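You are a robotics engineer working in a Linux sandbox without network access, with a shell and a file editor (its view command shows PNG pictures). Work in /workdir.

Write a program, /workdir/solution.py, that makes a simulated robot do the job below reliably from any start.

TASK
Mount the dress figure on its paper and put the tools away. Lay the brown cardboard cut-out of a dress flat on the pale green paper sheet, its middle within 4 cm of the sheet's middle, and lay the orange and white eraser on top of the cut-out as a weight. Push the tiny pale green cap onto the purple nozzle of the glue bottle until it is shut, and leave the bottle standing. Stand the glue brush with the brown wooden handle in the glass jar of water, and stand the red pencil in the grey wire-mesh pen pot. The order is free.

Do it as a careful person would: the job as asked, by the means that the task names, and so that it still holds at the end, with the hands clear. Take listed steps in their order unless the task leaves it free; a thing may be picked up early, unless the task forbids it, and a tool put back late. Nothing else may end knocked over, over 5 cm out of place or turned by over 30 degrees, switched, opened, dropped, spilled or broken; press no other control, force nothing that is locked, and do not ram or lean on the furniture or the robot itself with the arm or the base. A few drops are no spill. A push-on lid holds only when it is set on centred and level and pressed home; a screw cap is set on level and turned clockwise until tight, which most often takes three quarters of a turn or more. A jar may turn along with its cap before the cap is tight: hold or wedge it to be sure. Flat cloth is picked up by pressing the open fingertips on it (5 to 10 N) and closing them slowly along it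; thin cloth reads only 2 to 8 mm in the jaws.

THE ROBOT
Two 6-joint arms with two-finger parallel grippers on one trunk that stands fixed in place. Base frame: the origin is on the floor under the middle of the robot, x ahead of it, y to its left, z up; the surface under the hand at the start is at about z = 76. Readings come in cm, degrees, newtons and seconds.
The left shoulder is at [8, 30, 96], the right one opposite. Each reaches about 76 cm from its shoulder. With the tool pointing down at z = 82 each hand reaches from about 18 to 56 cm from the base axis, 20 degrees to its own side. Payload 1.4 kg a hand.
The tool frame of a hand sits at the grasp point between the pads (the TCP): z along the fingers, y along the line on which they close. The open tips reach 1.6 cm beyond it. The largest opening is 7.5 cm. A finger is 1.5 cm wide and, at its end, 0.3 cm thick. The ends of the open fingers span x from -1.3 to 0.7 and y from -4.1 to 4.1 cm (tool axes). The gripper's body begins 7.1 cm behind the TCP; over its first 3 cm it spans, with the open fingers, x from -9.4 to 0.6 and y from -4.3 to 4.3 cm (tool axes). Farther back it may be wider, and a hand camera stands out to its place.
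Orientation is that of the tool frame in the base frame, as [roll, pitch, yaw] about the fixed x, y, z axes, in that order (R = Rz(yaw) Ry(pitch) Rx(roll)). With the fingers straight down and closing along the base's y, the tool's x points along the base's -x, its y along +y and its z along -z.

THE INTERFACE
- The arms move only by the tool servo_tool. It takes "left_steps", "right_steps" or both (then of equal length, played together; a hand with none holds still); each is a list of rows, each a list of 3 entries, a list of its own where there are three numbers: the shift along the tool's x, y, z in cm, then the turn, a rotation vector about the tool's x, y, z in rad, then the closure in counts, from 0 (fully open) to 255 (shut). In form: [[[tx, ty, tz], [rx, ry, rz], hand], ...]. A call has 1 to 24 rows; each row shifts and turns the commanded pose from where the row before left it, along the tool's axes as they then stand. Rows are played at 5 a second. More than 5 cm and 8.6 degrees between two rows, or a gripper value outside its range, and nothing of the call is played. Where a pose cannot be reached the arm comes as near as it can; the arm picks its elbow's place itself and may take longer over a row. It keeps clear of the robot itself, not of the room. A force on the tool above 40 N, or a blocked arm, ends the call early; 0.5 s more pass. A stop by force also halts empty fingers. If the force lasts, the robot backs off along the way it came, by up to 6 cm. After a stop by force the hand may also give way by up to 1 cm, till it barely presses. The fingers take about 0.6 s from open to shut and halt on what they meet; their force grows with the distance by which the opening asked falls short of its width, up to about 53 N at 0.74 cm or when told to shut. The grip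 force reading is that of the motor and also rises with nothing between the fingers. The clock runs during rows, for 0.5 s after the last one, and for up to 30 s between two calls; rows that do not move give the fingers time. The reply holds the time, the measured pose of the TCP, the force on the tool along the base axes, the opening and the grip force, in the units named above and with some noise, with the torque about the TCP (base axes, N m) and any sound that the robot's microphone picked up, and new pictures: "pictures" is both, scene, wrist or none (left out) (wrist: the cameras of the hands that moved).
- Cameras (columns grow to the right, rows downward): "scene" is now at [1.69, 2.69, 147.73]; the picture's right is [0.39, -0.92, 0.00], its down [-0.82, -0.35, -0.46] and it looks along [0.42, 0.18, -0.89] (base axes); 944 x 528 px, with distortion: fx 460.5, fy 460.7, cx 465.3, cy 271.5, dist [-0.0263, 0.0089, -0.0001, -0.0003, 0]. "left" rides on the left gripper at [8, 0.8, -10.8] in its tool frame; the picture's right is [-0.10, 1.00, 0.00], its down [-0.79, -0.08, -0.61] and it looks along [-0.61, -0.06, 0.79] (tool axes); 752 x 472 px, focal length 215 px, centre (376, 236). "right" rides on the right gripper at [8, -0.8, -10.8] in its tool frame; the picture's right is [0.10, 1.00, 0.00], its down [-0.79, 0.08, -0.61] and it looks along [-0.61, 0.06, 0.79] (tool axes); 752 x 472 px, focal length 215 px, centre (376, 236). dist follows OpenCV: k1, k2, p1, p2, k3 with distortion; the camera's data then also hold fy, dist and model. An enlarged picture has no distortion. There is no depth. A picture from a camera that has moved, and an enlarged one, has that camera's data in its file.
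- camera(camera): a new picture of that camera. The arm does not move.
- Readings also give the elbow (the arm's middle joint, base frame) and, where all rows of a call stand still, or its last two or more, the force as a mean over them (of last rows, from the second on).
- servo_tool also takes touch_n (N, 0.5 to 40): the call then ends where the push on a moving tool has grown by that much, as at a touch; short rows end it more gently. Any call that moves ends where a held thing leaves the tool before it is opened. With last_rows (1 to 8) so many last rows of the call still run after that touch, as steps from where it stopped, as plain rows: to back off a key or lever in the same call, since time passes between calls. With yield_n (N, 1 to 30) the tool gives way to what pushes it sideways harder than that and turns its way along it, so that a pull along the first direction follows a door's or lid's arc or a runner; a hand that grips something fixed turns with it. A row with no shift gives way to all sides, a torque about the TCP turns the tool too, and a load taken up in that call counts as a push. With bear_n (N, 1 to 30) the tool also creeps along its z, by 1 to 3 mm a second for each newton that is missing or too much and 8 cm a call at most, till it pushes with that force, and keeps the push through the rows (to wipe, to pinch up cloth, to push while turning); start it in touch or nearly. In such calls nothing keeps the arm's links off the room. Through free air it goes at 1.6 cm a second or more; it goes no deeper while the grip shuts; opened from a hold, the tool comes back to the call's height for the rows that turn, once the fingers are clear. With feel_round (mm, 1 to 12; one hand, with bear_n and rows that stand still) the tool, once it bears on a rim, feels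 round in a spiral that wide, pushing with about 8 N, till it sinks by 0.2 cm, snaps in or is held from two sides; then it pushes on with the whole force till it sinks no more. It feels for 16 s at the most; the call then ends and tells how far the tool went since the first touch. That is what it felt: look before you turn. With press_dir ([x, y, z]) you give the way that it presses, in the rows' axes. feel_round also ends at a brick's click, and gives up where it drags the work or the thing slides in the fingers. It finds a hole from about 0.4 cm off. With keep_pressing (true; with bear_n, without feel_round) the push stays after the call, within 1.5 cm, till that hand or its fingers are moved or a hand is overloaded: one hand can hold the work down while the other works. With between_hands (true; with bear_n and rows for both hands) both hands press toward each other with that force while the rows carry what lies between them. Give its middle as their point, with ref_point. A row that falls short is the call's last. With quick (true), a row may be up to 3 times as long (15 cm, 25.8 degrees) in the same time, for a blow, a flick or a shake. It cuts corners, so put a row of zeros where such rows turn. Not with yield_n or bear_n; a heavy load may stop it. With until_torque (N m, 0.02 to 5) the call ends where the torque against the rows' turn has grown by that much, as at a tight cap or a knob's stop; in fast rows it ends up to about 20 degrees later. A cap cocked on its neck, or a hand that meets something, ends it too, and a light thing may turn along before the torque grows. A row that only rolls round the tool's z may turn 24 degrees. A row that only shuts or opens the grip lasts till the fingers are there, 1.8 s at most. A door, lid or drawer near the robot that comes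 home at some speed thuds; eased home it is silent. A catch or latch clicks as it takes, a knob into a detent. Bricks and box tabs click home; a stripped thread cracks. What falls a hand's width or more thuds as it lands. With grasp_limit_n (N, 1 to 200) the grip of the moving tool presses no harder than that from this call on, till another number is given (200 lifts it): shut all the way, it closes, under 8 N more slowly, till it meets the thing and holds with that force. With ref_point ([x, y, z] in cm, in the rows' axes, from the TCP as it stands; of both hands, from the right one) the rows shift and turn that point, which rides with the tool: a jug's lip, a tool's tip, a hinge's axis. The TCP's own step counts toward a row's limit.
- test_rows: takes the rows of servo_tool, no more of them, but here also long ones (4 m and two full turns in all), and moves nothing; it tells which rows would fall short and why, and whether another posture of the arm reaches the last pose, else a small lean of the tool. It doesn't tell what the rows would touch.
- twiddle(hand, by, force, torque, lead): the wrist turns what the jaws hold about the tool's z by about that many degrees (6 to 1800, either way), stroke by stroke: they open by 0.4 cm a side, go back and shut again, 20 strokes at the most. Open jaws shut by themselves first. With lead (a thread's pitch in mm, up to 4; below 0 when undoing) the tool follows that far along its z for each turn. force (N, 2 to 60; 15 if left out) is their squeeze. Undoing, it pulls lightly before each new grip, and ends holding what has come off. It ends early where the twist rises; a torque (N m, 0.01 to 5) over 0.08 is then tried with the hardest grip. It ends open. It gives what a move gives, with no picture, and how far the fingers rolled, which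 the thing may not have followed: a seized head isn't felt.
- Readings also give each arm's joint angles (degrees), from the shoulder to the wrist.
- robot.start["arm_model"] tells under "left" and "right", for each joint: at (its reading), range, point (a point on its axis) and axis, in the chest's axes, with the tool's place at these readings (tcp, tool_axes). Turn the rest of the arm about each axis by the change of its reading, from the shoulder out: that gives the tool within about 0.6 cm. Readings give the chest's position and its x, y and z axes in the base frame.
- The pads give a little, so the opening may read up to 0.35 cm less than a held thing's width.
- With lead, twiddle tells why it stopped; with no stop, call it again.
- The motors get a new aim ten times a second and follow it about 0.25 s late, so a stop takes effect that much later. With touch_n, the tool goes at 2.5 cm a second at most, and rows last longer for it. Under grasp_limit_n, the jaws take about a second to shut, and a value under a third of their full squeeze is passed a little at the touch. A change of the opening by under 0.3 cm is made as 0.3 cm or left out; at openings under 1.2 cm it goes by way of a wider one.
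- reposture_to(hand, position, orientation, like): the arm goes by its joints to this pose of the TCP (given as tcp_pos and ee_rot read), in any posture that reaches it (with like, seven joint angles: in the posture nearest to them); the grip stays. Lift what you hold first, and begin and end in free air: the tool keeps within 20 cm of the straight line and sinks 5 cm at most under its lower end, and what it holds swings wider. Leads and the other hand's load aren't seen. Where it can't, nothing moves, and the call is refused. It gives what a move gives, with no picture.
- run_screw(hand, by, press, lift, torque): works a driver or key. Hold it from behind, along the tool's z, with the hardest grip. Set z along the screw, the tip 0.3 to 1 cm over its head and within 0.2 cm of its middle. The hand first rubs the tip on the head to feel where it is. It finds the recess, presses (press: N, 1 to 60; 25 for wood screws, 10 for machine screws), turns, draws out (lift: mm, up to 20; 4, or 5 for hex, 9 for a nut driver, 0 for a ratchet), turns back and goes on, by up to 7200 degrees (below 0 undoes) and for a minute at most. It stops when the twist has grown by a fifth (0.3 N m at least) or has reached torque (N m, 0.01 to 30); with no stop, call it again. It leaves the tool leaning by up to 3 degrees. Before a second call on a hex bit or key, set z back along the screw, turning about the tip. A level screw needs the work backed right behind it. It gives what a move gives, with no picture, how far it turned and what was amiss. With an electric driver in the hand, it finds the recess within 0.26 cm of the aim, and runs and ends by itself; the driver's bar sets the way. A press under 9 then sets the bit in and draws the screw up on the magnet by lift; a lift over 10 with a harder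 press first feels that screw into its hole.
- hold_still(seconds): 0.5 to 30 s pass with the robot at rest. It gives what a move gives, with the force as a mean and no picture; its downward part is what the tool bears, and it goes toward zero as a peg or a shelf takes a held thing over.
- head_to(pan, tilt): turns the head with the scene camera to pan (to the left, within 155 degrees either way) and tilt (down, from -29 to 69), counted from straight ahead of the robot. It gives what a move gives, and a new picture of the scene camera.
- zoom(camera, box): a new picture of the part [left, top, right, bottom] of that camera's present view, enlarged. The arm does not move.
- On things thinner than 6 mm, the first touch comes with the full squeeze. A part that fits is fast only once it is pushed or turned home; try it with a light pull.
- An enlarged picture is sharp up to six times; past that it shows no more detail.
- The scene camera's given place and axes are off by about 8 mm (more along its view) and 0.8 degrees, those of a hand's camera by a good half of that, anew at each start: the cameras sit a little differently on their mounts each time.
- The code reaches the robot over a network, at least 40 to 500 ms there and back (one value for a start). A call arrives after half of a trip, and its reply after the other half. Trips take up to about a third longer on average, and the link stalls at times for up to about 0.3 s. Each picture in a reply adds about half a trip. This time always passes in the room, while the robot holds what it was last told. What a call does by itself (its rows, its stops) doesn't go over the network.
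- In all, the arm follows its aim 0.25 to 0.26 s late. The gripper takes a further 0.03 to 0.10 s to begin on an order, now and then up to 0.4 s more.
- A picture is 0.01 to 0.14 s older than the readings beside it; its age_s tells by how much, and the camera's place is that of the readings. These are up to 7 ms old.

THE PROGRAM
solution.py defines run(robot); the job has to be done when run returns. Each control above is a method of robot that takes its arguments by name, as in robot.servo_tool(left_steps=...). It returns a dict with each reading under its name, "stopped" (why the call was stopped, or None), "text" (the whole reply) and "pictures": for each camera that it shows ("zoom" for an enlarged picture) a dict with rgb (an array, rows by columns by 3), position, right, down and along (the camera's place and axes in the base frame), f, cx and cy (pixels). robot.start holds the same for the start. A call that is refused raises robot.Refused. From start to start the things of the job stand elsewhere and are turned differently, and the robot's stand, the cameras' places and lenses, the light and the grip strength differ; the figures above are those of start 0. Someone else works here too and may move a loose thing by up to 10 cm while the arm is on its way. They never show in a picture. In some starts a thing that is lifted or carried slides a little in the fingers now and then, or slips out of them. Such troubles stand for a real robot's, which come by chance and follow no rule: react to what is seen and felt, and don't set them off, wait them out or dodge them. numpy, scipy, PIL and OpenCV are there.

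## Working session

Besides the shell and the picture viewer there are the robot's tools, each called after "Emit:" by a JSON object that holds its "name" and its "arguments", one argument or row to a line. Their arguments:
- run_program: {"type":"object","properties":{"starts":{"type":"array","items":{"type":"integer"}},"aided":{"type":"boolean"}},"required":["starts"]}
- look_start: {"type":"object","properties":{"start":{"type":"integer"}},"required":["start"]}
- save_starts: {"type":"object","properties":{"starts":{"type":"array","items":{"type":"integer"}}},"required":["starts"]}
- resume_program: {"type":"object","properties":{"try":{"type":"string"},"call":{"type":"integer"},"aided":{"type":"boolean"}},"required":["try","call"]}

Start 0 reads:
clock: 0.0
left_tcp_pos: [39.7, 29.94, 88.57]
left_ee_rot: [179.7, 0.0, 179.5]
left_wrist_force: [-0.6, -0.9, -0.4]
left_ft_torque: [0.01, -0.01, -0.02]
left_width: 7.51
left_gripper_force: 0.0
left_joint angles: [0.3, 26.7, 0.0, 93.2, 60.2, 90.3, -0.2]
left_elbow: [19.89, 29.91, 119.59]
right_tcp_pos: [39.88, -30.17, 88.46]
right_ee_rot: [-179.6, 0.5, -179.9]
right_wrist_force: [0.4, 0.6, 0.1]
right_ft_torque: [0.03, -0.05, 0.03]
right_width: 7.51
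right_gripper_force: 0.0
right_joint angles: [-0.1, 26.7, 0.0, 93.3, 59.5, 90.4, -0.2]
right_elbow: [19.8, -30.0, 119.59]
chest position: [0.02, -0.01, 96.01]
chest axes: [[1.0, 0.0, 0.0], [0.0, 1.0, 0.0], [0.0, 0.0, 1.0]]
head pan, tilt: [23.1, 62.6]
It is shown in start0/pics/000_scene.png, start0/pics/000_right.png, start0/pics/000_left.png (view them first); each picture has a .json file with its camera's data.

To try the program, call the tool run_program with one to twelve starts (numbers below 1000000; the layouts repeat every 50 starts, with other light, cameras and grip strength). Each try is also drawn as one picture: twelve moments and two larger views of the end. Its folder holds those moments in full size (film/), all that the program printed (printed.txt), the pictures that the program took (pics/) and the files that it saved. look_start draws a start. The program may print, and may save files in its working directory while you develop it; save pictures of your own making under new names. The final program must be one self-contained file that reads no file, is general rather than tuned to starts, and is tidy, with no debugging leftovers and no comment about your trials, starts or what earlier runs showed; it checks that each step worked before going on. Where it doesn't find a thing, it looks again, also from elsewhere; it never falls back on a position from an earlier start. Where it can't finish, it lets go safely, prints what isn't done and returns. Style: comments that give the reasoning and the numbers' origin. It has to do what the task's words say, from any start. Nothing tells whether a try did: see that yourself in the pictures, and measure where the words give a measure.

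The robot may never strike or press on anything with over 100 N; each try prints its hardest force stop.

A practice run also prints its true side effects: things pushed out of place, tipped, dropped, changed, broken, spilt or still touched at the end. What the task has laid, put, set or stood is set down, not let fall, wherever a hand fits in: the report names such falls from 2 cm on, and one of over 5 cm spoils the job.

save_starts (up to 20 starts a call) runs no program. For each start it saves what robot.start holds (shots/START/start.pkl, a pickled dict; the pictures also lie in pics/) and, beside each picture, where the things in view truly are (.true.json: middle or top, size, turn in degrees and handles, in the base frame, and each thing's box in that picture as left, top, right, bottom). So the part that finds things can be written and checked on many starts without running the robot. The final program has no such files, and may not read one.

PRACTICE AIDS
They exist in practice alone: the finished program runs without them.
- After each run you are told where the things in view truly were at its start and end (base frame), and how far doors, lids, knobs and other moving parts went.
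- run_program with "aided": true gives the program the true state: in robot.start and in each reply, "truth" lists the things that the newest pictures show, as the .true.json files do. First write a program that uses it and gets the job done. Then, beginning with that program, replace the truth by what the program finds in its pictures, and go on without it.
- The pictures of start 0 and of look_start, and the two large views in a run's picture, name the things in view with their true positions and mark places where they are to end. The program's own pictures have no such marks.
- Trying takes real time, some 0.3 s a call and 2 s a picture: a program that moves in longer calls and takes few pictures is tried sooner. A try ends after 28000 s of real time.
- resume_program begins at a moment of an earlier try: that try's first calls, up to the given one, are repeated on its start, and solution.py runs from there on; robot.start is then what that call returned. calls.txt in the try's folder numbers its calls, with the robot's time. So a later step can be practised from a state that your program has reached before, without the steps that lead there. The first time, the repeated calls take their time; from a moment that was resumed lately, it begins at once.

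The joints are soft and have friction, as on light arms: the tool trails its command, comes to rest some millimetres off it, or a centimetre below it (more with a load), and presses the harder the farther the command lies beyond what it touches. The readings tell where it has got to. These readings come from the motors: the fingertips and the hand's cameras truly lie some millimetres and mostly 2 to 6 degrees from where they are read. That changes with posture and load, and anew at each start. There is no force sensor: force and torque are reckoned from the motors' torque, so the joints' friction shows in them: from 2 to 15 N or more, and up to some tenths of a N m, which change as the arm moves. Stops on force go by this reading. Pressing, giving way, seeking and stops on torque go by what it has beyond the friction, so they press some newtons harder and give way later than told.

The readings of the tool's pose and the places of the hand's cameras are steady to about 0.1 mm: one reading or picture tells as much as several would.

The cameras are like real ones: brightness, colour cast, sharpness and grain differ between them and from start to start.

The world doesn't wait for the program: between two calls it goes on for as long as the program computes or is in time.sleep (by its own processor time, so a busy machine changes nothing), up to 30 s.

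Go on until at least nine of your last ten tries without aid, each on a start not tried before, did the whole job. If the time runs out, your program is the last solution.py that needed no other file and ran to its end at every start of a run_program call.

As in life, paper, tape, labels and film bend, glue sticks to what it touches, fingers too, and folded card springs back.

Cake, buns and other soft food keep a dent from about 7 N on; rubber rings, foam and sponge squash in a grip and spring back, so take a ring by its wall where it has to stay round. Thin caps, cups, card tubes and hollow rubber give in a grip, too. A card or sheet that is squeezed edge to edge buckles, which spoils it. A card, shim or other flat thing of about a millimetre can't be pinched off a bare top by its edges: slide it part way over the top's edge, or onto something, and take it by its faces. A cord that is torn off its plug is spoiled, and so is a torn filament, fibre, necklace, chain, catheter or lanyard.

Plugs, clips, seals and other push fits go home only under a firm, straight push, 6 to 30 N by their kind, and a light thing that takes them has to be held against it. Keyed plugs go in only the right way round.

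```bash
cd /workdir; ls -laR . | head -50; cat start0/pics/*.json; nproc; free -g; python3 -c "import cv2, scipy, numpy; print(cv2.__version__, scipy.__version__, numpy.__version__)"; pip list 2>/dev/null
```

```text
.:
total 16
drwxr-xr-x  4 agent agent 4096 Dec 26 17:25 .
drwxr-xr-x 22 root  root  4096 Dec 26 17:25 ..
drwxr-xr-x  2 agent agent 4096 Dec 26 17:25 pics
drwxr-xr-x  3 agent agent 4096 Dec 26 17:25 start0

./pics:
total 8
drwxr-xr-x 2 agent agent 4096 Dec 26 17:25 .
drwxr-xr-x 4 agent agent 4096 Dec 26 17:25 ..

./start0:
total 12
drwxr-xr-x 3 agent agent 4096 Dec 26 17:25 .
drwxr-xr-x 4 agent agent 4096 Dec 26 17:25 ..
drwxr-xr-x 2 agent agent 4096 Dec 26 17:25 pics

./start0/pics:
total 1496
drwxr-xr-x 2 agent agent   4096 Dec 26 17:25 .
drwxr-xr-x 3 agent agent   4096 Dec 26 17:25 ..
-rw-r--r-- 1 agent agent    195 Jan  1  1970 000_left.json
-rw-r--r-- 1 agent agent 407021 Jan  1  1970 000_left.png
-rw-r--r-- 1 agent agent    195 Jan  1  1970 000_right.json
-rw-r--r-- 1 agent agent 485144 Jan  1  1970 000_right.png
-rw-r--r-- 1 agent agent    272 Jan  1  1970 000_scene.json
-rw-r--r-- 1 agent agent 612370 Jan  1  1970 000_scene.png
{"position": [31.74, 30.69, 99.38], "right": [0.1067, 0.9943, 0.0071], "down": [0.7869, -0.0888, 0.6107], "along": [0.6078, -0.0595, -0.7918], "f": 214.6, "cx": 376.0, "cy": 236.0, "age_s": 0.03}{"position": [31.97, -31.0, 99.21], "right": [-0.0997, 0.995, -0.0055], "down": [0.7814, 0.0817, 0.6187], "along": [0.6161, 0.0574, -0.7857], "f": 214.6, "cx": 376.0, "cy": 236.0, "age_s": 0.038}{"position": [1.69, 2.69, 147.73], "right": [0.3931, -0.9195, 0.0], "down": [-0.8163, -0.349, -0.4603], "along": [0.4233, 0.181, -0.8877], "f": 460.5, "cx": 465.3, "cy": 271.5, "fy": 460.7, "dist": [-0.0263, 0.0089, -0.0001, -0.0003, 0], "model":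 "radial", "age_s": 0.041}2
               total        used        free      shared  buff/cache   available
Mem:               3           0           3           0           0           3
Swap:              0           0           0
4.12.0 1.16.1 2.3.5
```

View /workdir/start0/pics/000_scene.png

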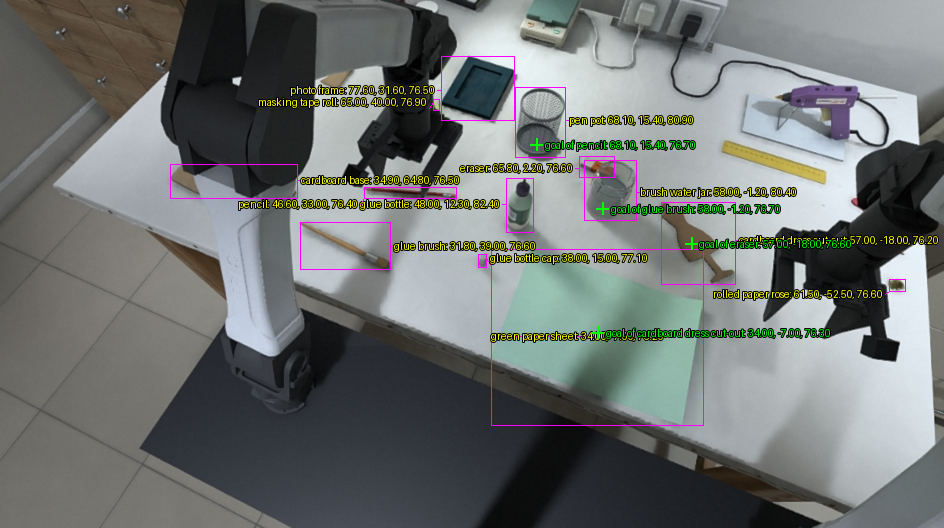

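View /workdir/start0/pics/000_right.png

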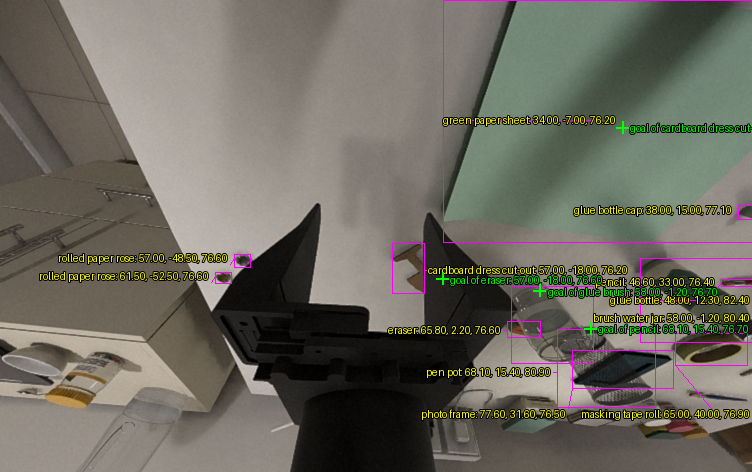

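View /workdir/start0/pics/000_left.png

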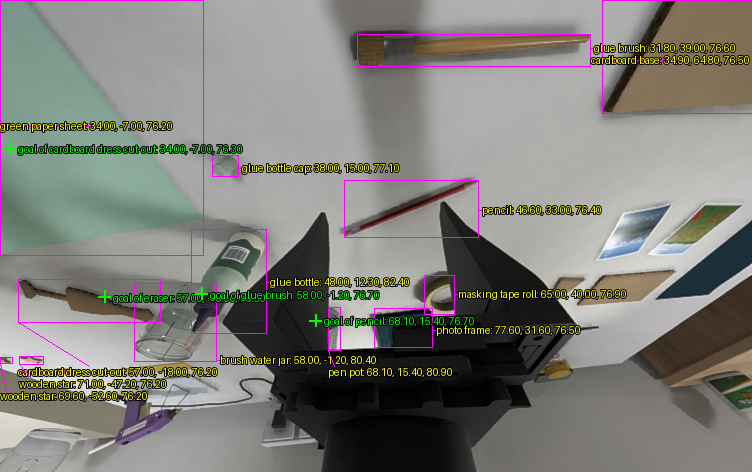

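Emit:
{"name": "save_starts", "arguments": {
  "starts": [0,1,2,3,4,5,6,7,8,9,10,11,12,13,14,15,16,17,18,19]
}}

```text
shots/0: start.pkl, pics/000_scene.true.json, pics/000_right.true.json, pics/000_left.true.json
shots/1: start.pkl, pics/000_scene.true.json, pics/000_right.true.json, pics/000_left.true.json
shots/2: start.pkl, pics/000_scene.true.json, pics/000_right.true.json, pics/000_left.true.json
shots/3: start.pkl, pics/000_scene.true.json, pics/000_right.true.json, pics/000_left.true.json
shots/4: start.pkl, pics/000_scene.true.json, pics/000_right.true.json, pics/000_left.true.json
shots/5: start.pkl, pics/000_scene.true.json, pics/000_right.true.json, pics/000_left.true.json
shots/6: start.pkl, pics/000_scene.true.json, pics/000_right.true.json, pics/000_left.true.json
shots/7: start.pkl, pics/000_scene.true.json, pics/000_right.true.json, pics/000_left.true.json
shots/8: start.pkl, pics/000_scene.true.json, pics/000_right.true.json, pics/000_left.true.json
shots/9: start.pkl, pics/000_scene.true.json, pics/000_right.true.json, pics/000_left.true.json
shots/10: start.pkl, pics/000_scene.true.json, pics/000_right.true.json, pics/000_left.true.json
shots/11: start.pkl, pics/000_scene.true.json, pics/000_right.true.json, pics/000_left.true.json
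shots/12: start.pkl, pics/000_scene.true.json, pics/000_right.true.json, pics/000_left.true.json
shots/13: start.pkl, pics/000_scene.true.json, pics/000_right.true.json, pics/000_left.true.json
shots/14: start.pkl, pics/000_scene.true.json, pics/000_right.true.json, pics/000_left.true.json
shots/15: start.pkl, pics/000_scene.true.json, pics/000_right.true.json, pics/000_left.true.json
shots/16: start.pkl, pics/000_scene.true.json, pics/000_right.true.json, pics/000_left.true.json
shots/17: start.pkl, pics/000_scene.true.json, pics/000_right.true.json, pics/000_left.true.json
shots/18: start.pkl, pics/000_scene.true.json, pics/000_right.true.json, pics/000_left.true.json
shots/19: start.pkl, pics/000_scene.true.json, pics/000_right.true.json, pics/000_left.true.json
```

```bash
cd /workdir; ls -R shots/0; python3 -c "
import json
d=json.load(open('shots/0/pics/000_scene.true.json'))
print(type(d))
for t in (d if isinstance(d,list) else d.items()): print(t)
import pickle
s=pickle.load(open('shots/0/start.pkl','rb'))
for k,v in s.items():
    if k=='pictures':
        for c,p in v.items(): print(c,{a:(b if a!='rgb' else b.shape) for a,b in p.items()})
    else: print(k,':',v)
"; python3 -V; python3 -m pip list 2>/dev/null; python3 -c "import matplotlib" ; python3 -c "import torch"; python3 -c "import sklearn"; which gcc g++
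```

```text
shots/0:
pics
start.pkl

shots/0/pics:
000_left.json
000_left.png
000_left.true.json
000_right.json
000_right.png
000_right.true.json
000_scene.json
000_scene.png
000_scene.true.json
<class 'dict'>
('time_s', 0.0)
('things', [{'name': 'cardboard dress cut-out', 'centre': [57.0, -18.0, 76.2], 'size': [6.7, 17.2, 0.3], 'yaw': -42.0, 'tilt': 0, 'foot_top_z': [76.0, 76.3], 'box': [661, 202, 735, 284]}, {'name': 'green paper sheet', 'centre': [34.0, -7.0, 76.2], 'corners': [[44.9, -21.3, 77.4], [44.1, 8.1, 76.1], [23.1, 7.6, 76.1], [23.9, -22.0, 77.0]], 'top_z': 77.4, 'own_corners': [[23.1, 7.6, 76.1], [23.9, -22.0, 77.0], [44.9, -21.3, 77.4], [44.1, 8.1, 76.1]], 'lies_open': 1.0, 'box': [491, 249, 703, 425]}, {'name': 'eraser', 'centre': [65.8, 2.2, 76.6], 'size': [6.2, 2.2, 1.2], 'yaw': 81.0, 'tilt': 0, 'foot_top_z': [76.0, 77.2], 'box': [579, 156, 614, 177]}, {'name': 'glue bottle', 'centre': [48.0, 12.3, 82.4], 'size': [3.9, 3.9, 12.8], 'yaw': 113.0, 'tilt': 0, 'foot_top_z': [76.0, 88.8], 'box': [506, 178, 533, 232]}, {'name': 'glue brush', 'centre': [31.8, 39.0, 76.6], 'size': [18.4, 1.9, 1.0], 'yaw': -95.0, 'tilt': 1, 'foot_top_z': [75.8, 77.3], 'box': [300, 222, 390, 269]}, {'name': 'brush water jar', 'centre': [58.0, -1.2, 80.4], 'size': [7.0, 6.8, 8.8], 'yaw': -158.0, 'tilt': 0, 'foot_top_z': [76.0, 84.8], 'box': [584, 160, 636, 220]}, {'name': 'pencil', 'centre': [46.6, 33.0, 76.4], 'size': [17.2, 0.8, 0.8], 'yaw': 107.0, 'tilt': 0, 'foot_top_z': [76.0, 76.8], 'box': [364, 187, 456, 198]}, {'name': 'pen pot', 'centre': [68.1, 15.4, 80.9], 'size': [8.0, 8.0, 9.8], 'yaw': 11.0, 'tilt': 0, 'foot_top_z': [76.0, 85.8], 'box': [515, 87, 565, 157]}, {'name': 'glue bottle cap', 'centre': [38.0, 15.0, 77.1], 'size': [1.5, 1.5, 2.3], 'yaw': -90.0, 'tilt': 0, 'foot_top_z':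 [76.0, 78.3], 'box': [478, 254, 486, 267]}, {'name': 'rolled paper rose', 'centre': [57.0, -48.5, 76.6], 'size': [2.5, 2.4, 1.2], 'yaw': -90.0, 'tilt': 0, 'foot_top_z': [76.0, 77.2]}, {'name': 'masking tape roll', 'centre': [65.0, 40.0, 76.9], 'size': [8.8, 8.8, 1.8], 'yaw': -90.0, 'tilt': 0, 'foot_top_z': [76.0, 77.8], 'box': [433, 99, 439, 110]}, {'name': 'rolled paper rose', 'centre': [61.5, -52.5, 76.6], 'size': [2.5, 2.4, 1.2], 'yaw': -90.0, 'tilt': 0, 'foot_top_z': [76.0, 77.2], 'box': [889, 279, 905, 291]}, {'name': 'cardboard base', 'centre': [34.9, 64.8, 76.5], 'size': [10.6, 23.8, 1.0], 'yaw': 0.0, 'tilt': 0, 'foot_top_z': [76.0, 77.0], 'box': [170, 164, 297, 198]}, {'name': 'wooden star', 'centre': [71.0, -47.2, 76.2], 'size': [3.1, 3.2, 0.4], 'yaw': -80.0, 'tilt': 0, 'foot_top_z': [76.0, 76.4]}, {'name': 'wooden star', 'centre': [69.6, -52.6, 76.2], 'size': [3.1, 3.2, 0.4], 'yaw': -50.0, 'tilt': 0, 'foot_top_z': [76.0, 76.4]}, {'name': 'photo frame', 'centre': [77.6, 31.6, 76.5], 'size': [11.3, 15.7, 1.0], 'yaw': -90.0, 'tilt': 0, 'foot_top_z': [76.0, 77.0], 'box': [441, 56, 514, 120]}])
stopped : None
text : clock: 0.0
left_tcp_pos: [39.7, 29.94, 88.57]
left_ee_rot: [179.7, 0.0, 179.5]
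left_wrist_force: [-0.6, -0.9, -0.4]
left_ft_torque: [0.01, -0.01, -0.02]
left_width: 7.51
left_gripper_force: 0.0
left_joint angles: [0.3, 26.7, 0.0, 93.2, 60.2, 90.3, -0.2]
left_elbow: [19.89, 29.91, 119.59]
right_tcp_pos: [39.88, -30.17, 88.46]
right_ee_rot: [-179.6, 0.5, -179.9]
right_wrist_force: [0.4, 0.6, 0.1]
right_ft_torque: [0.03, -0.05, 0.03]
right_width: 7.51
right_gripper_force: 0.0
right_joint angles: [-0.1, 26.7, 0.0, 93.3, 59.5, 90.4, -0.2]
right_elbow: [19.8, -30.0, 119.59]
chest position: [0.02, -0.01, 96.01]
chest axes: [[1.0, 0.0, 0.0], [0.0, 1.0, 0.0], [0.0, 0.0, 1.0]]
head pan, tilt: [23.1, 62.6]
clock : 0.0
left_tcp_pos : [39.7, 29.94, 88.57]
left_ee_rot : [179.7, 0.0, 179.5]
left_wrist_force : [-0.6, -0.9, -0.4]
left_ft_torque : [0.01, -0.01, -0.02]
left_width : 7.51
left_gripper_force : 0.0
left_joint angles : [0.3, 26.7, 0.0, 93.2, 60.2, 90.3, -0.2]
left_elbow : [19.89, 29.91, 119.59]
right_tcp_pos : [39.88, -30.17, 88.46]
right_ee_rot : [-179.6, 0.5, -179.9]
right_wrist_force : [0.4, 0.6, 0.1]
right_ft_torque : [0.03, -0.05, 0.03]
right_width : 7.51
right_gripper_force : 0.0
right_joint angles : [-0.1, 26.7, 0.0, 93.3, 59.5, 90.4, -0.2]
right_elbow : [19.8, -30.0, 119.59]
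chest position : [0.02, -0.01, 96.01]
chest axes : [[1.0, 0.0, 0.0], [0.0, 1.0, 0.0], [0.0, 0.0, 1.0]]
head pan, tilt : [23.1, 62.6]
scene {'position': array([  1.69,   2.69, 147.73]), 'right': array([ 0.3931, -0.9195,  0.    ]), 'down': array([-0.8163, -0.349 , -0.4603]), 'along': array([ 0.4233,  0.181 , -0.8877]), 'f': 460.5, 'cx': 465.3, 'cy': 271.5, 'fy': 460.7, 'dist': array([-0.0263,  0.0089, -0.0001, -0.0003,  0.    ]), 'model': 'radial', 'age_s': 0.041, 'rgb': (528, 944, 3)}
right {'position': array([ 31.97, -31.  ,  99.21]), 'right': array([-0.0997,  0.995 , -0.0055]), 'down': array([0.7814, 0.0817, 0.6187]), 'along': array([ 0.6161,  0.0574, -0.7857]), 'f': 214.6, 'cx': 376.0, 'cy': 236.0, 'age_s': 0.038, 'rgb': (472, 752, 3)}
left {'position': array([31.74, 30.69, 99.38]), 'right': array([0.1067, 0.9943, 0.0071]), 'down': array([ 0.7869, -0.0888,  0.6107]), 'along': array([ 0.6078, -0.0595, -0.7918]), 'f': 214.6, 'cx': 376.0, 'cy': 236.0, 'age_s': 0.03, 'rgb': (472, 752, 3)}
arm_model : {'left': {'at': [0.31, 26.73, 0.0, 93.15, 60.17, 90.33, -0.2], 'range': [[-148.0, 173.0], [-88.0, 118.0], [0.0, 0.0], [2.0, 175.0], [-88.0, 88.0], [2.0, 178.0], [-118.0, 118.0]], 'point': [[6.0, 30.0, -4.09], [8.0, 29.99, 0.0], [8.0, 29.99, 0.0], [19.87, 29.92, 23.58], [44.1, 29.79, 16.58], [48.05, 29.77, 9.17], [44.1, 29.81, 5.65]], 'axis': [[0.0, 0.0, -1.0], [0.0055, 1.0, 0.0], [0.0, 0.0, 0.0], [0.0055, 1.0, 0.0], [0.0055, 1.0, 0.0], [1.0, -0.0055, -0.0008], [0.0008, -0.0058, 1.0]], 'slides': [False, False, False, False, False, False, False], 'tcp': [39.69, 29.93, -7.45], 'tool_axes': [[-1.0, 0.0089, 0.0008], [0.0089, 0.9999, 0.0058], [-0.0008, 0.0058, -1.0]]}, 'right': {'at': [-0.08, 26.67, 0.0, 93.34, 59.48, 90.36, -0.22], 'range': [[-148.0, 173.0], [-88.0, 118.0], [0.0, 0.0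], [2.0, 175.0], [-88.0, 88.0], [2.0, 178.0], [-118.0, 118.0]], 'point': [[6.0, -30.0, -4.09], [8.0, -30.0, 0.0], [8.0, -30.0, 0.0], [19.85, -30.02, 23.59], [44.07, -30.05, 16.54], [48.08, -30.06, 9.17], [44.16, -30.07, 5.61]], 'axis': [[0.0, 0.0, 1.0], [0.0013, 1.0, 0.0], [0.0, 0.0, 0.0], [0.0013, 1.0, 0.0], [0.0013, 1.0, 0.0], [-1.0, 0.0013, -0.0089], [0.0089, -0.0062, -0.9999]], 'slides': [False, False, False, False, False, False, False], 'tcp': [39.88, -30.17, -7.53], 'tool_axes': [[-1.0, -0.0026, -0.0089], [-0.0025, 1.0, -0.0062], [0.0089, -0.0062, -0.9999]]}}
Python 3.13.15Traceback (most recent call last):
  File "<string>", line 1, in <module>
    import matplotlib
ModuleNotFoundError: No module named 'matplotlib'
Traceback (most recent call last):
  File "<string>", line 1, in <module>
    import torch
ModuleNotFoundError: No module named 'torch'
Traceback (most recent call last):
  File "<string>", line 1, in <module>
    import sklearn
ModuleNotFoundError: No module named 'sklearn'
which: no gcc in (/usr/local/sbin:/usr/local/bin:/usr/sbin:/usr/bin:/sbin:/bin)
which: no g++ in (/usr/local/sbin:/usr/local/bin:/usr/sbin:/usr/bin:/sbin:/bin)
```

Emit:
{"name": "save_starts", "arguments": {
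  "starts": [20,21,22,23,24,25,26,27,28,29,30,31,32,33,34,35,36,37,38,39]
}}

```text
shots/20: start.pkl, pics/000_scene.true.json, pics/000_right.true.json, pics/000_left.true.json
shots/21: start.pkl, pics/000_scene.true.json, pics/000_right.true.json, pics/000_left.true.json
shots/22: start.pkl, pics/000_scene.true.json, pics/000_right.true.json, pics/000_left.true.json
shots/23: start.pkl, pics/000_scene.true.json, pics/000_right.true.json, pics/000_left.true.json
shots/24: start.pkl, pics/000_scene.true.json, pics/000_right.true.json, pics/000_left.true.json
shots/25: start.pkl, pics/000_scene.true.json, pics/000_right.true.json, pics/000_left.true.json
shots/26: start.pkl, pics/000_scene.true.json, pics/000_right.true.json, pics/000_left.true.json
shots/27: start.pkl, pics/000_scene.true.json, pics/000_right.true.json, pics/000_left.true.json
shots/28: start.pkl, pics/000_scene.true.json, pics/000_right.true.json, pics/000_left.true.json
shots/29: start.pkl, pics/000_scene.true.json, pics/000_right.true.json, pics/000_left.true.json
shots/30: start.pkl, pics/000_scene.true.json, pics/000_right.true.json, pics/000_left.true.json
shots/31: start.pkl, pics/000_scene.true.json, pics/000_right.true.json, pics/000_left.true.json
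shots/32: start.pkl, pics/000_scene.true.json, pics/000_right.true.json, pics/000_left.true.json
shots/33: start.pkl, pics/000_scene.true.json, pics/000_right.true.json, pics/000_left.true.json
shots/34: start.pkl, pics/000_scene.true.json, pics/000_right.true.json, pics/000_left.true.json
shots/35: start.pkl, pics/000_scene.true.json, pics/000_right.true.json, pics/000_left.true.json
shots/36: start.pkl, pics/000_scene.true.json, pics/000_right.true.json, pics/000_left.true.json
shots/37: start.pkl, pics/000_scene.true.json, pics/000_right.true.json, pics/000_left.true.json
shots/38: start.pkl, pics/000_scene.true.json, pics/000_right.true.json, pics/000_left.true.json
shots/39: start.pkl, pics/000_scene.true.json, pics/000_right.true.json, pics/000_left.true.json
```

```bash
cd /workdir; mkdir -p dev; cat > dev/lay.py <<'E'
import json,glob,pickle,os,sys
names=['cardboard dress cut-out','green paper sheet','eraser','glue bottle','glue bottle cap','glue brush','brush water jar','pencil','pen pot']
def truth(s):
    out={};oth=[]
    for c in ['scene','left','right']:
        for t in json.load(open(f'/workdir/shots/{s}/pics/000_{c}.true.json'))['things']:
            if t['name'] in names: out.setdefault(t['name'],t)
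            elif not any(o['centre']==t['centre'] for o in oth): oth.append(t)
    return out,oth
if __name__=='__main__':
  for s in range(20):
    o,oth=truth(s)
    st=pickle.load(open(f'/workdir/shots/{s}/start.pkl','rb'))
    print(s,st['head pan, tilt'],st['chest position'],' | '.join(f"{n.split()[-1][:4]} {o[n]['centre'][0]:.0f},{o[n]['centre'][1]:.0f},{o[n].get('yaw',0):.0f}" if n in o else n+' ?' for n in names), o['eraser']['foot_top_z'][0])
E
python3 dev/lay.py
```

```text
0 [23.1, 62.6] [0.02, -0.01, 96.01] cut- 57,-18,-42 | shee 34,-7,0 | eras 66,2,81 | bott 48,12,113 | cap 38,15,-90 | brus 32,39,-95 | jar 58,-1,-158 | penc 47,33,107 | pot 68,15,11 76.0
1 [9.3, 62.3] [0.02, -0.01, 96.0] cut- 45,-15,0 | shee 29,-12,0 | eras 47,-1,-86 | bott 38,6,68 | cap 33,10,-90 | brus 38,40,162 | jar 55,-0,126 | penc 29,30,18 | pot 53,17,-63 76.0
2 [23.4, 62.3] [0.01, 0.0, 96.02] cut- 40,-11,-4 | shee 24,-7,0 | eras 55,-9,-154 | bott 34,12,172 | cap 28,15,-90 | brus 43,35,-57 | jar 55,2,-17 | penc 41,20,30 | pot 60,14,-143 76.0
3 [7.0, 62.8] [-0.01, -0.01, 96.02] cut- 48,-21,75 | shee 24,-17,0 | eras 53,-13,-179 | bott 26,11,-63 | cap 28,5,-90 | brus 22,20,12 | jar 59,-0,-27 | penc 46,18,-90 | pot 48,-1,6 76.0
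4 [2.4, 59.2] [0.01, 0.0, 96.0] cut- 44,-11,50 | shee 24,-7,0 | eras 58,-4,155 | bott 44,17,121 | cap 28,15,-90 | brus 26,36,-54 | jar 41,5,43 | penc 24,21,178 | pot 54,17,-3 76.0
5 [18.0, 58.7] [0.01, 0.01, 95.99] cut- 58,-20,36 | shee 29,-12,0 | eras 58,-6,-9 | bott 43,4,162 | cap 33,10,-90 | brus 31,38,-131 | jar 45,12,-162 | penc 32,19,-9 | pot 66,9,68 76.0
6 [22.8, 68.8] [0.02, 0.02, 96.0] cut- 52,-18,73 | shee 29,-12,0 | eras 66,-11,-42 | bott 42,13,77 | cap 33,10,-90 | brus 40,39,-14 | jar 51,-2,-67 | penc 36,22,4 | pot 54,11,-38 76.0
7 [3.3, 67.0] [-0.01, -0.0, 96.0] cut- 47,-15,-178 | shee 29,-12,0 | eras 58,-0,-74 | bott 43,10,-49 | cap 33,10,-90 | brus 48,29,52 | jar 48,-2,-9 | penc 28,29,-88 | pot 56,11,2 76.0
8 [13.0, 56.8] [0.0, -0.0, 96.0] cut- 61,-14,-35 | shee 34,-7,0 | eras 62,0,88 | bott 50,16,175 | cap 38,15,-90 | brus 37,42,90 | jar 58,10,-95 | penc 43,24,-150 | pot 69,19,-16 76.0
9 [7.3, 62.8] [0.01, -0.0, 96.0] cut- 42,-11,-7 | shee 24,-12,0 | eras 53,-15,5 | bott 39,7,-106 | cap 28,10,-90 | brus 24,21,95 | jar 56,2,90 | penc 39,31,92 | pot 46,19,-7 76.0
10 [10.6, 64.1] [-0.0, 0.0, 96.01] cut- 40,-20,0 | shee 24,-17,0 | eras 51,-20,9 | bott 38,-6,143 | cap 28,5,-90 | brus 40,37,24 | jar 56,-9,-11 | penc 26,15,148 | pot 47,11,-100 76.0
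11 [11.2, 57.1] [0.0, 0.01, 96.01] cut- 45,-29,8 | shee 29,-17,0 | eras 45,-12,31 | bott 47,-6,-174 | cap 33,5,-90 | brus 31,27,154 | jar 63,-7,-169 | penc 52,18,-156 | pot 60,4,-58 76.0
12 [1.5, 56.6] [0.0, -0.02, 96.0] cut- 53,-26,3 | shee 34,-17,0 | eras 62,-21,126 | bott 32,8,126 | cap 38,5,-90 | brus 54,35,71 | jar 57,1,100 | penc 38,22,46 | pot 69,0,-68 76.0
13 [-2.6, 62.1] [0.02, -0.0, 96.0] cut- 52,-25,-92 | shee 29,-12,0 | eras 60,-6,-130 | bott 41,11,-81 | cap 33,10,-90 | brus 45,40,-105 | jar 49,-1,-44 | penc 30,20,-124 | pot 52,18,-95 76.0
14 [13.6, 60.8] [-0.01, 0.01, 96.0] cut- 57,-27,-51 | shee 34,-12,0 | eras 67,-11,1 | bott 48,-1,-132 | cap 38,10,-90 | brus 33,29,158 | jar 53,8,119 | penc 37,16,0 | pot 55,20,63 76.0
15 [2.0, 60.1] [-0.01, -0.01, 96.01] cut- 50,-22,29 | shee 29,-12,0 | eras 58,-6,-65 | bott 43,-3,149 | cap 33,10,-90 | brus 33,44,-12 | jar 65,-2,-87 | penc 50,15,-141 | pot 67,9,105 76.0
16 [-8.1, 57.9] [0.0, -0.02, 96.0] cut- 42,-20,-7 | shee 24,-12,0 | eras 51,-13,-89 | bott 44,-2,63 | cap 28,10,-90 | brus 23,21,42 | jar 58,-1,125 | penc 42,24,-159 | pot 57,12,44 76.0
17 [-16.3, 63.0] [-0.02, 0.0, 96.02] cut- 47,-25,126 | shee 24,-12,0 | eras 52,-13,37 | bott 44,8,173 | cap 28,10,-90 | brus 25,30,118 | jar 42,-8,-68 | penc 41,22,22 | pot 57,2,-9 76.0
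18 [-2.6, 65.4] [-0.01, 0.0, 96.01] cut- 50,-28,-136 | shee 29,-17,0 | eras 64,-16,89 | bott 45,-3,140 | cap 33,5,-90 | brus 46,22,-1 | jar 56,-14,-117 | penc 38,14,144 | pot 61,1,-30 76.0
19 [-9.7, 57.1] [0.0, -0.01, 96.0] cut- 56,-18,175 | shee 39,-12,0 | eras 76,-18,111 | bott 36,9,-140 | cap 43,10,-90 | brus 42,36,117 | jar 60,3,-74 | penc 45,20,-179 | pot 71,10,-146 76.0
```

Emit:
{"name": "save_starts", "arguments": {
  "starts": [40,41,42,43,44,45,46,47,48,49]
}}

```text
shots/40: start.pkl, pics/000_scene.true.json, pics/000_right.true.json, pics/000_left.true.json
shots/41: start.pkl, pics/000_scene.true.json, pics/000_right.true.json, pics/000_left.true.json
shots/42: start.pkl, pics/000_scene.true.json, pics/000_right.true.json, pics/000_left.true.json
shots/43: start.pkl, pics/000_scene.true.json, pics/000_right.true.json, pics/000_left.true.json
shots/44: start.pkl, pics/000_scene.true.json, pics/000_right.true.json, pics/000_left.true.json
shots/45: start.pkl, pics/000_scene.true.json, pics/000_right.true.json, pics/000_left.true.json
shots/46: start.pkl, pics/000_scene.true.json, pics/000_right.true.json, pics/000_left.true.json
shots/47: start.pkl, pics/000_scene.true.json, pics/000_right.true.json, pics/000_left.true.json
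shots/48: start.pkl, pics/000_scene.true.json, pics/000_right.true.json, pics/000_left.true.json
shots/49: start.pkl, pics/000_scene.true.json, pics/000_right.true.json, pics/000_left.true.json
```

```bash
cd /workdir; cat > dev/mont.py <<'E'
import cv2,numpy as np,sys
def mont(ims,cols,scale=1.0,labels=None):
    ims=[cv2.resize(i,None,fx=scale,fy=scale,interpolation=cv2.INTER_AREA if scale<1 else cv2.INTER_CUBIC) for i in ims]
    h=max(i.shape[0] for i in ims);w=max(i.shape[1] for i in ims)
    rows=(len(ims)+cols-1)//cols
    out=np.zeros((rows*h,cols*w,3),np.uint8)
    for k,i in enumerate(ims):
        i=i.copy()
        if i.ndim==2: i=cv2.cvtColor(i,cv2.COLOR_GRAY2BGR)
        if labels: cv2.putText(i,str(labels[k]),(3,14),cv2.FONT_HERSHEY_SIMPLEX,0.5,(0,255,255),1)
        out[k//cols*h:k//cols*h+i.shape[0],k%cols*w:k%cols*w+i.shape[1]]=i
    return out
if __name__=='__main__':
    out=sys.argv[1];cols=int(sys.argv[2]);sc=float(sys.argv[3])
    cv2.imwrite(out,mont([cv2.imread(f) for f in sys.argv[4:]],cols,sc,[f[-28:] for f in sys.argv[4:]]))
E
python3 dev/mont.py /tmp/m.png 2 1 shots/{1,2,3,4,5,6}/pics/000_scene.png
```

```text
(no output)
```

View /tmp/m.png

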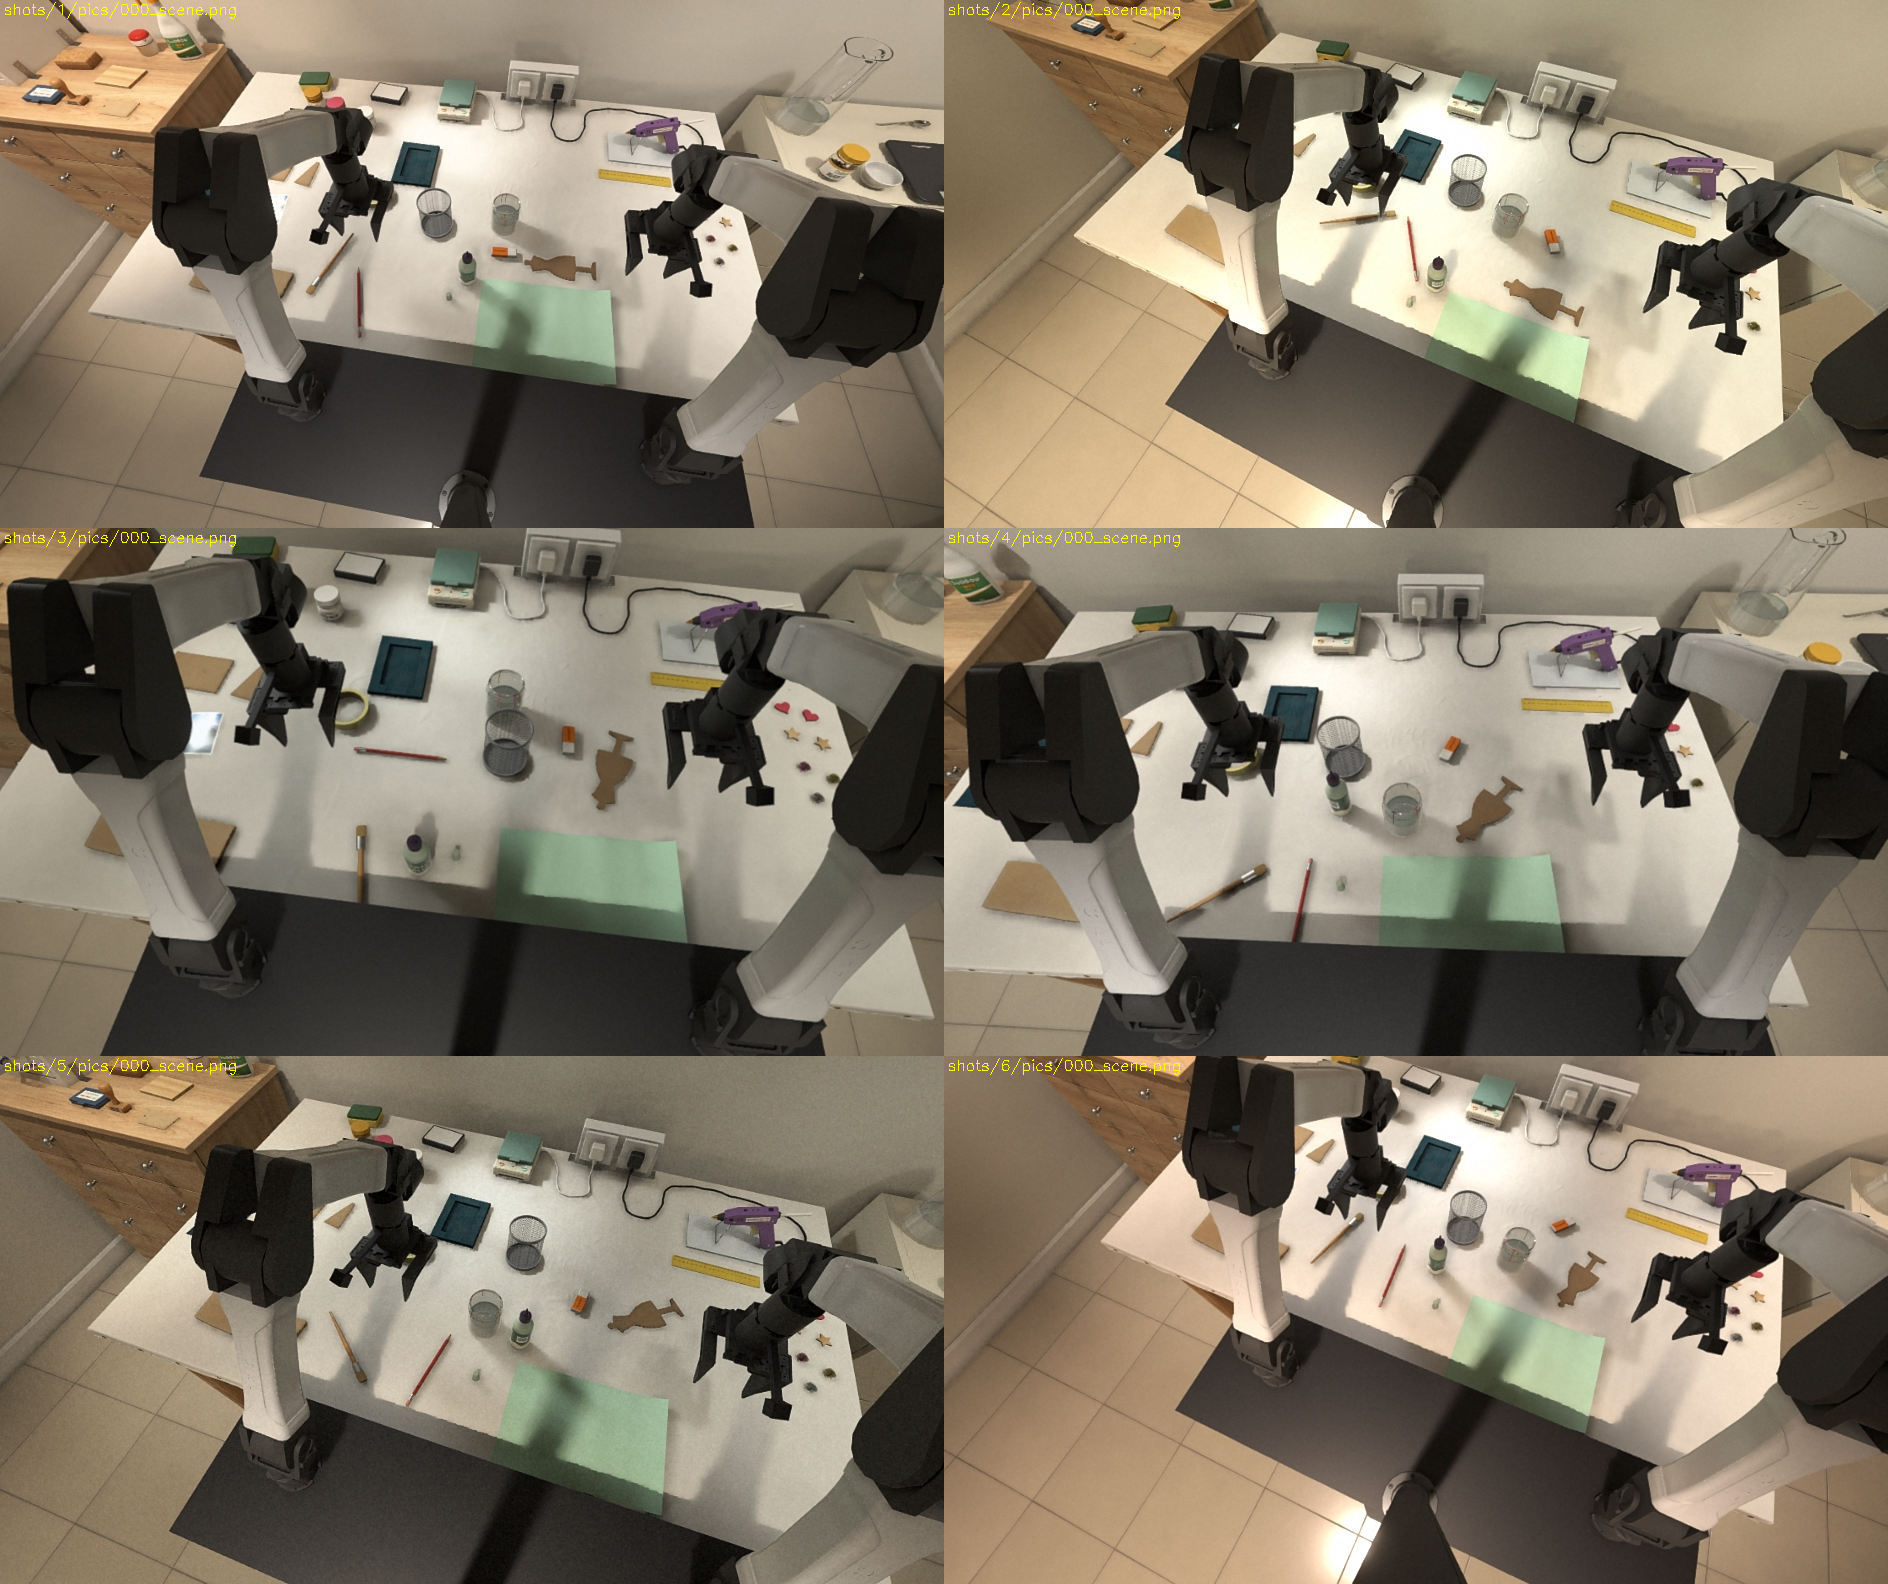

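```bash
cd /workdir; cat > dev/stat.py <<'E'
from lay import *
import numpy as np
P={n:[] for n in names}
for s in range(50):
    o,oth=truth(s)
    st=pickle.load(open(f'/workdir/shots/{s}/start.pkl','rb'))
    if s>=20: print(s,' | '.join(f"{n.split()[-1][:3]} {o[n]['centre'][0]:.0f},{o[n]['centre'][1]:.0f},{o[n].get('yaw',0):.0f}" if n in o else n+' ?' for n in names))
    for n in o: P[n].append(o[n]['centre']+o[n].get('size',[0,0,0])+[o[n].get('tilt',0)])
for n in P:
    a=np.array(P[n]);print(n,len(a),a.min(0),a.max(0))
print([round(pickle.load(open(f'/workdir/shots/{s}/start.pkl','rb'))['pictures']['scene']['f']) for s in range(50)])
print([round(pickle.load(open(f'/workdir/shots/{s}/start.pkl','rb'))['pictures']['left']['f']) for s in range(20)])
print([pickle.load(open(f'/workdir/shots/{s}/start.pkl','rb'))['pictures']['scene']['position'].tolist() for s in range(8)])
print([pickle.load(open(f'/workdir/shots/{s}/start.pkl','rb'))['left_tcp_pos'] for s in range(8)])
o,oth=truth(1)
for t in oth: print(t['name'],t['centre'],t.get('size'))
E
cd dev; python3 stat.py
```

```text
20 cut 45,-13,-11 | she 29,-7,0 | era 54,-12,-109 | bot 46,15,-31 | cap 33,15,-90 | bru 53,38,89 | jar 59,0,146 | pen 33,28,-161 | pot 56,12,56
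21 cut 45,-15,0 | she 29,-12,0 | era 56,-17,-148 | bot 42,16,-140 | cap 33,10,-90 | bru 35,36,179 | jar 64,3,7 | pen 37,26,178 | pot 50,-0,74
22 cut 46,-27,5 | she 29,-12,0 | era 65,-12,101 | bot 50,7,-175 | cap 33,10,-90 | bru 31,37,-97 | jar 50,-7,-170 | pen 35,31,-91 | pot 46,18,179
23 cut 49,-17,-23 | she 29,-12,0 | era 62,-4,37 | bot 44,16,-17 | cap 33,10,-90 | bru 39,37,42 | jar 46,1,-27 | pen 30,15,-172 | pot 65,6,50
24 cut 50,-16,175 | she 29,-12,0 | era 61,-15,-159 | bot 43,-2,61 | cap 33,10,-90 | bru 44,44,-90 | jar 63,-0,85 | pen 33,29,-116 | pot 52,3,164
25 cut 50,-20,0 | she 34,-17,0 | era 57,-22,-161 | bot 49,4,159 | cap 38,5,-90 | bru 37,20,113 | jar 57,-4,93 | pen 54,16,105 | pot 62,14,-1
26 cut 49,-18,25 | she 29,-12,0 | era 59,-14,-68 | bot 44,12,110 | cap 33,10,-90 | bru 29,30,-117 | jar 49,-1,-84 | pen 44,29,56 | pot 54,12,159
27 cut 30,-36,142 | she 16,-25,0 | era 37,-49,-32 | bot 31,-7,80 | cap 34,-13,-135 | bru 45,6,-63 | jar 46,-39,-38 | pen 53,-14,-27 | pot 46,-23,-128
28 cut 52,-22,-11 | she 34,-12,0 | era 58,-7,178 | bot 44,8,44 | cap 38,10,-90 | bru 49,34,-147 | jar 57,1,-16 | pen 52,21,162 | pot 57,11,-90
29 cut 22,-43,-147 | she 12,-22,0 | era 40,-49,-130 | bot 38,-8,-159 | cap 30,-9,-135 | bru 60,1,61 | jar 32,-27,-57 | pen 40,3,120 | pot 44,-36,39
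30 cut 55,-24,-118 | she 34,-12,0 | era 63,-14,12 | bot 56,9,103 | cap 38,10,-90 | bru 31,28,-28 | jar 53,-1,144 | pen 46,25,-104 | pot 68,6,-110
31 cut 50,-17,-109 | she 29,-17,0 | era 64,-24,-34 | bot 53,8,68 | cap 33,5,-90 | bru 45,34,-136 | jar 48,-6,-153 | pen 34,15,146 | pot 62,0,-161
32 cut 50,-20,2 | she 29,-12,0 | era 64,-11,-6 | bot 32,16,-66 | cap 33,10,-90 | bru 44,44,-128 | jar 56,0,-116 | pen 49,24,-10 | pot 57,14,116
33 cut 60,-17,-82 | she 34,-12,0 | era 68,-7,29 | bot 48,2,103 | cap 38,10,-90 | bru 44,38,-148 | jar 59,-6,96 | pen 38,19,-142 | pot 52,20,135
34 cut 55,-27,-145 | she 34,-17,0 | era 72,-21,-80 | bot 50,10,80 | cap 38,5,-90 | bru 46,34,-4 | jar 51,-2,63 | pen 45,19,160 | pot 67,-0,-77
35 cut 47,-22,180 | she 29,-17,0 | era 47,-10,51 | bot 43,3,-165 | cap 33,5,-90 | bru 45,18,92 | jar 56,-4,34 | pen 38,23,116 | pot 57,8,121
36 cut 46,-32,-8 | she 24,-17,0 | era 54,-16,-13 | bot 39,-3,-78 | cap 28,5,-90 | bru 39,37,136 | jar 49,-4,121 | pen 35,12,111 | pot 46,9,-46
37 cut 51,-32,-37 | she 29,-17,0 | era 58,-9,12 | bot 42,2,-59 | cap 33,5,-90 | bru 43,23,95 | jar 46,-19,-4 | pen 26,14,-68 | pot 52,9,97
38 cut 55,-14,-52 | she 34,-12,0 | era 69,-4,112 | bot 46,6,-22 | cap 38,10,-90 | bru 50,39,-20 | jar 60,2,-106 | pen 40,26,45 | pot 54,17,-122
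39 cut 45,-15,0 | she 29,-12,0 | era 43,-2,43 | bot 39,15,-51 | cap 33,10,-90 | bru 39,41,-2 | jar 61,0,-153 | pen 28,29,-37 | pot 52,20,72
40 cut 51,-17,169 | she 29,-12,0 | era 62,-16,118 | bot 47,10,45 | cap 33,10,-90 | bru 45,38,-162 | jar 65,-0,143 | pen 26,20,127 | pot 46,20,-45
41 cut 48,-24,98 | she 24,-12,0 | era 48,-13,-80 | bot 43,11,-164 | cap 28,10,-90 | bru 44,30,91 | jar 39,-2,0 | pen 27,30,-157 | pot 59,9,-8
42 cut 58,-20,-93 | she 34,-7,0 | era 71,2,-89 | bot 50,15,9 | cap 38,15,-90 | bru 51,37,76 | jar 52,5,-57 | pen 41,35,-57 | pot 66,15,-70
43 cut 51,-24,-69 | she 29,-12,0 | era 64,-11,93 | bot 44,7,140 | cap 33,10,-90 | bru 44,39,-150 | jar 54,-4,-14 | pen 26,20,-4 | pot 56,14,156
44 cut 48,-19,165 | she 29,-7,0 | era 59,-5,110 | bot 45,10,-178 | cap 33,15,-90 | bru 36,40,-27 | jar 53,4,34 | pen 53,26,14 | pot 54,18,82
45 cut 52,-12,-77 | she 24,-7,0 | era 59,-3,-12 | bot 46,13,-4 | cap 28,15,-90 | bru 44,27,-93 | jar 44,5,-59 | pen 30,34,13 | pot 56,13,115
46 cut 49,-28,39 | she 29,-12,0 | era 59,-6,76 | bot 54,8,-11 | cap 33,10,-90 | bru 31,38,169 | jar 47,-1,-178 | pen 30,24,165 | pot 56,20,-18
47 cut 48,-19,23 | she 29,-12,0 | era 51,-3,80 | bot 38,7,-57 | cap 33,10,-90 | bru 28,22,46 | jar 61,-8,-31 | pen 49,25,-3 | pot 49,15,0
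48 cut 46,-28,14 | she 29,-12,0 | era 55,-6,180 | bot 34,16,-164 | cap 33,10,-90 | bru 43,38,-85 | jar 57,2,9 | pen 30,27,-43 | pot 52,16,7
49 cut 51,-23,89 | she 29,-12,0 | era 62,-7,-131 | bot 39,6,-163 | cap 33,10,-90 | bru 29,36,84 | jar 48,7,-92 | pen 36,17,-12 | pot 60,3,175
cardboard dress cut-out 50 [ 21.9 -42.9  76.2   6.7  17.2   0.3   0. ] [ 60.9 -10.6  76.2   6.7  17.2   0.3   0. ]
green paper sheet 50 [ 12.  -25.4  76.2   0.    0.    0.    0. ] [39.  -7.  76.2  0.   0.   0.   0. ]
eraser 50 [ 37.  -49.   76.6   6.2   2.2   1.2   0. ] [75.9  2.2 76.6  6.2  2.2  1.2  0. ]
glue bottle 50 [25.7 -8.1 82.4  3.9  3.9 12.8  0. ] [55.9 16.7 82.4  3.9  3.9 12.8  0. ]
glue bottle cap 50 [ 28.  -12.7  77.1   1.5   1.5   2.3   0. ] [43.  15.  77.1  1.5  1.5  2.3  0. ]
glue brush 50 [22.4  1.2 76.6 18.4  1.9  1.   1. ] [59.8 44.4 76.6 18.4  1.9  1.   1. ]
brush water jar 50 [ 32.  -38.7  80.4   7.    6.8   8.8   0. ] [65.2 12.  80.4  7.   6.8  8.8  0. ]
pencil 50 [ 24.4 -14.5  76.4  17.2   0.8   0.8   0. ] [54.1 35.4 76.4 17.2  0.8  0.8  0. ]
pen pot 50 [ 43.7 -36.1  80.9   8.    8.    9.8   0. ] [70.9 20.5 80.9  8.   8.   9.8  0. ]
[460, 344, 357, 450, 432, 401, 347, 443, 416, 383, 335, 409, 367, 336, 455, 440, 385, 337, 428, 373, 413, 364, 456, 402, 387, 446, 340, 344, 435, 450, 410, 390, 426, 448, 420, 345, 435, 366, 397, 416, 385, 390, 347, 458, 349, 433, 391, 350, 356, 358]
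[215, 215, 215, 215, 215, 215, 215, 215, 215, 215, 215, 215, 215, 215, 215, 215, 215, 215, 215, 215]
[[1.69, 2.69, 147.73], [2.2, 1.11, 147.77], [1.72, 2.73, 147.77], [2.17, 0.84, 147.71], [2.69, 0.3, 148.16], [2.39, 2.27, 148.21], [0.9, 2.32, 147.04], [1.62, 0.36, 147.23]]
[[39.7, 29.94, 88.57], [39.7, 30.05, 88.51], [39.7, 30.07, 88.49], [39.8, 30.21, 88.53], [39.83, 30.1, 88.45], [39.78, 29.85, 88.53], [39.76, 29.94, 88.53], [39.85, 30.07, 88.47]]
masking tape roll [60.0, 35.0, 76.9] [8.8, 8.8, 1.8]
rolled paper rose [52.0, -53.5, 76.6] [2.5, 2.4, 1.2]
rolled paper rose [58.5, -52.5, 76.6] [2.5, 2.4, 1.2]
cardboard base [29.9, 59.8, 76.5] [10.6, 23.8, 1.0]
rolled paper rose [56.5, -57.5, 76.6] [2.5, 2.4, 1.2]
photo frame [72.6, 26.6, 76.5] [11.3, 15.7, 1.0]
lake photo [51.5, 61.5, 76.1] None
```

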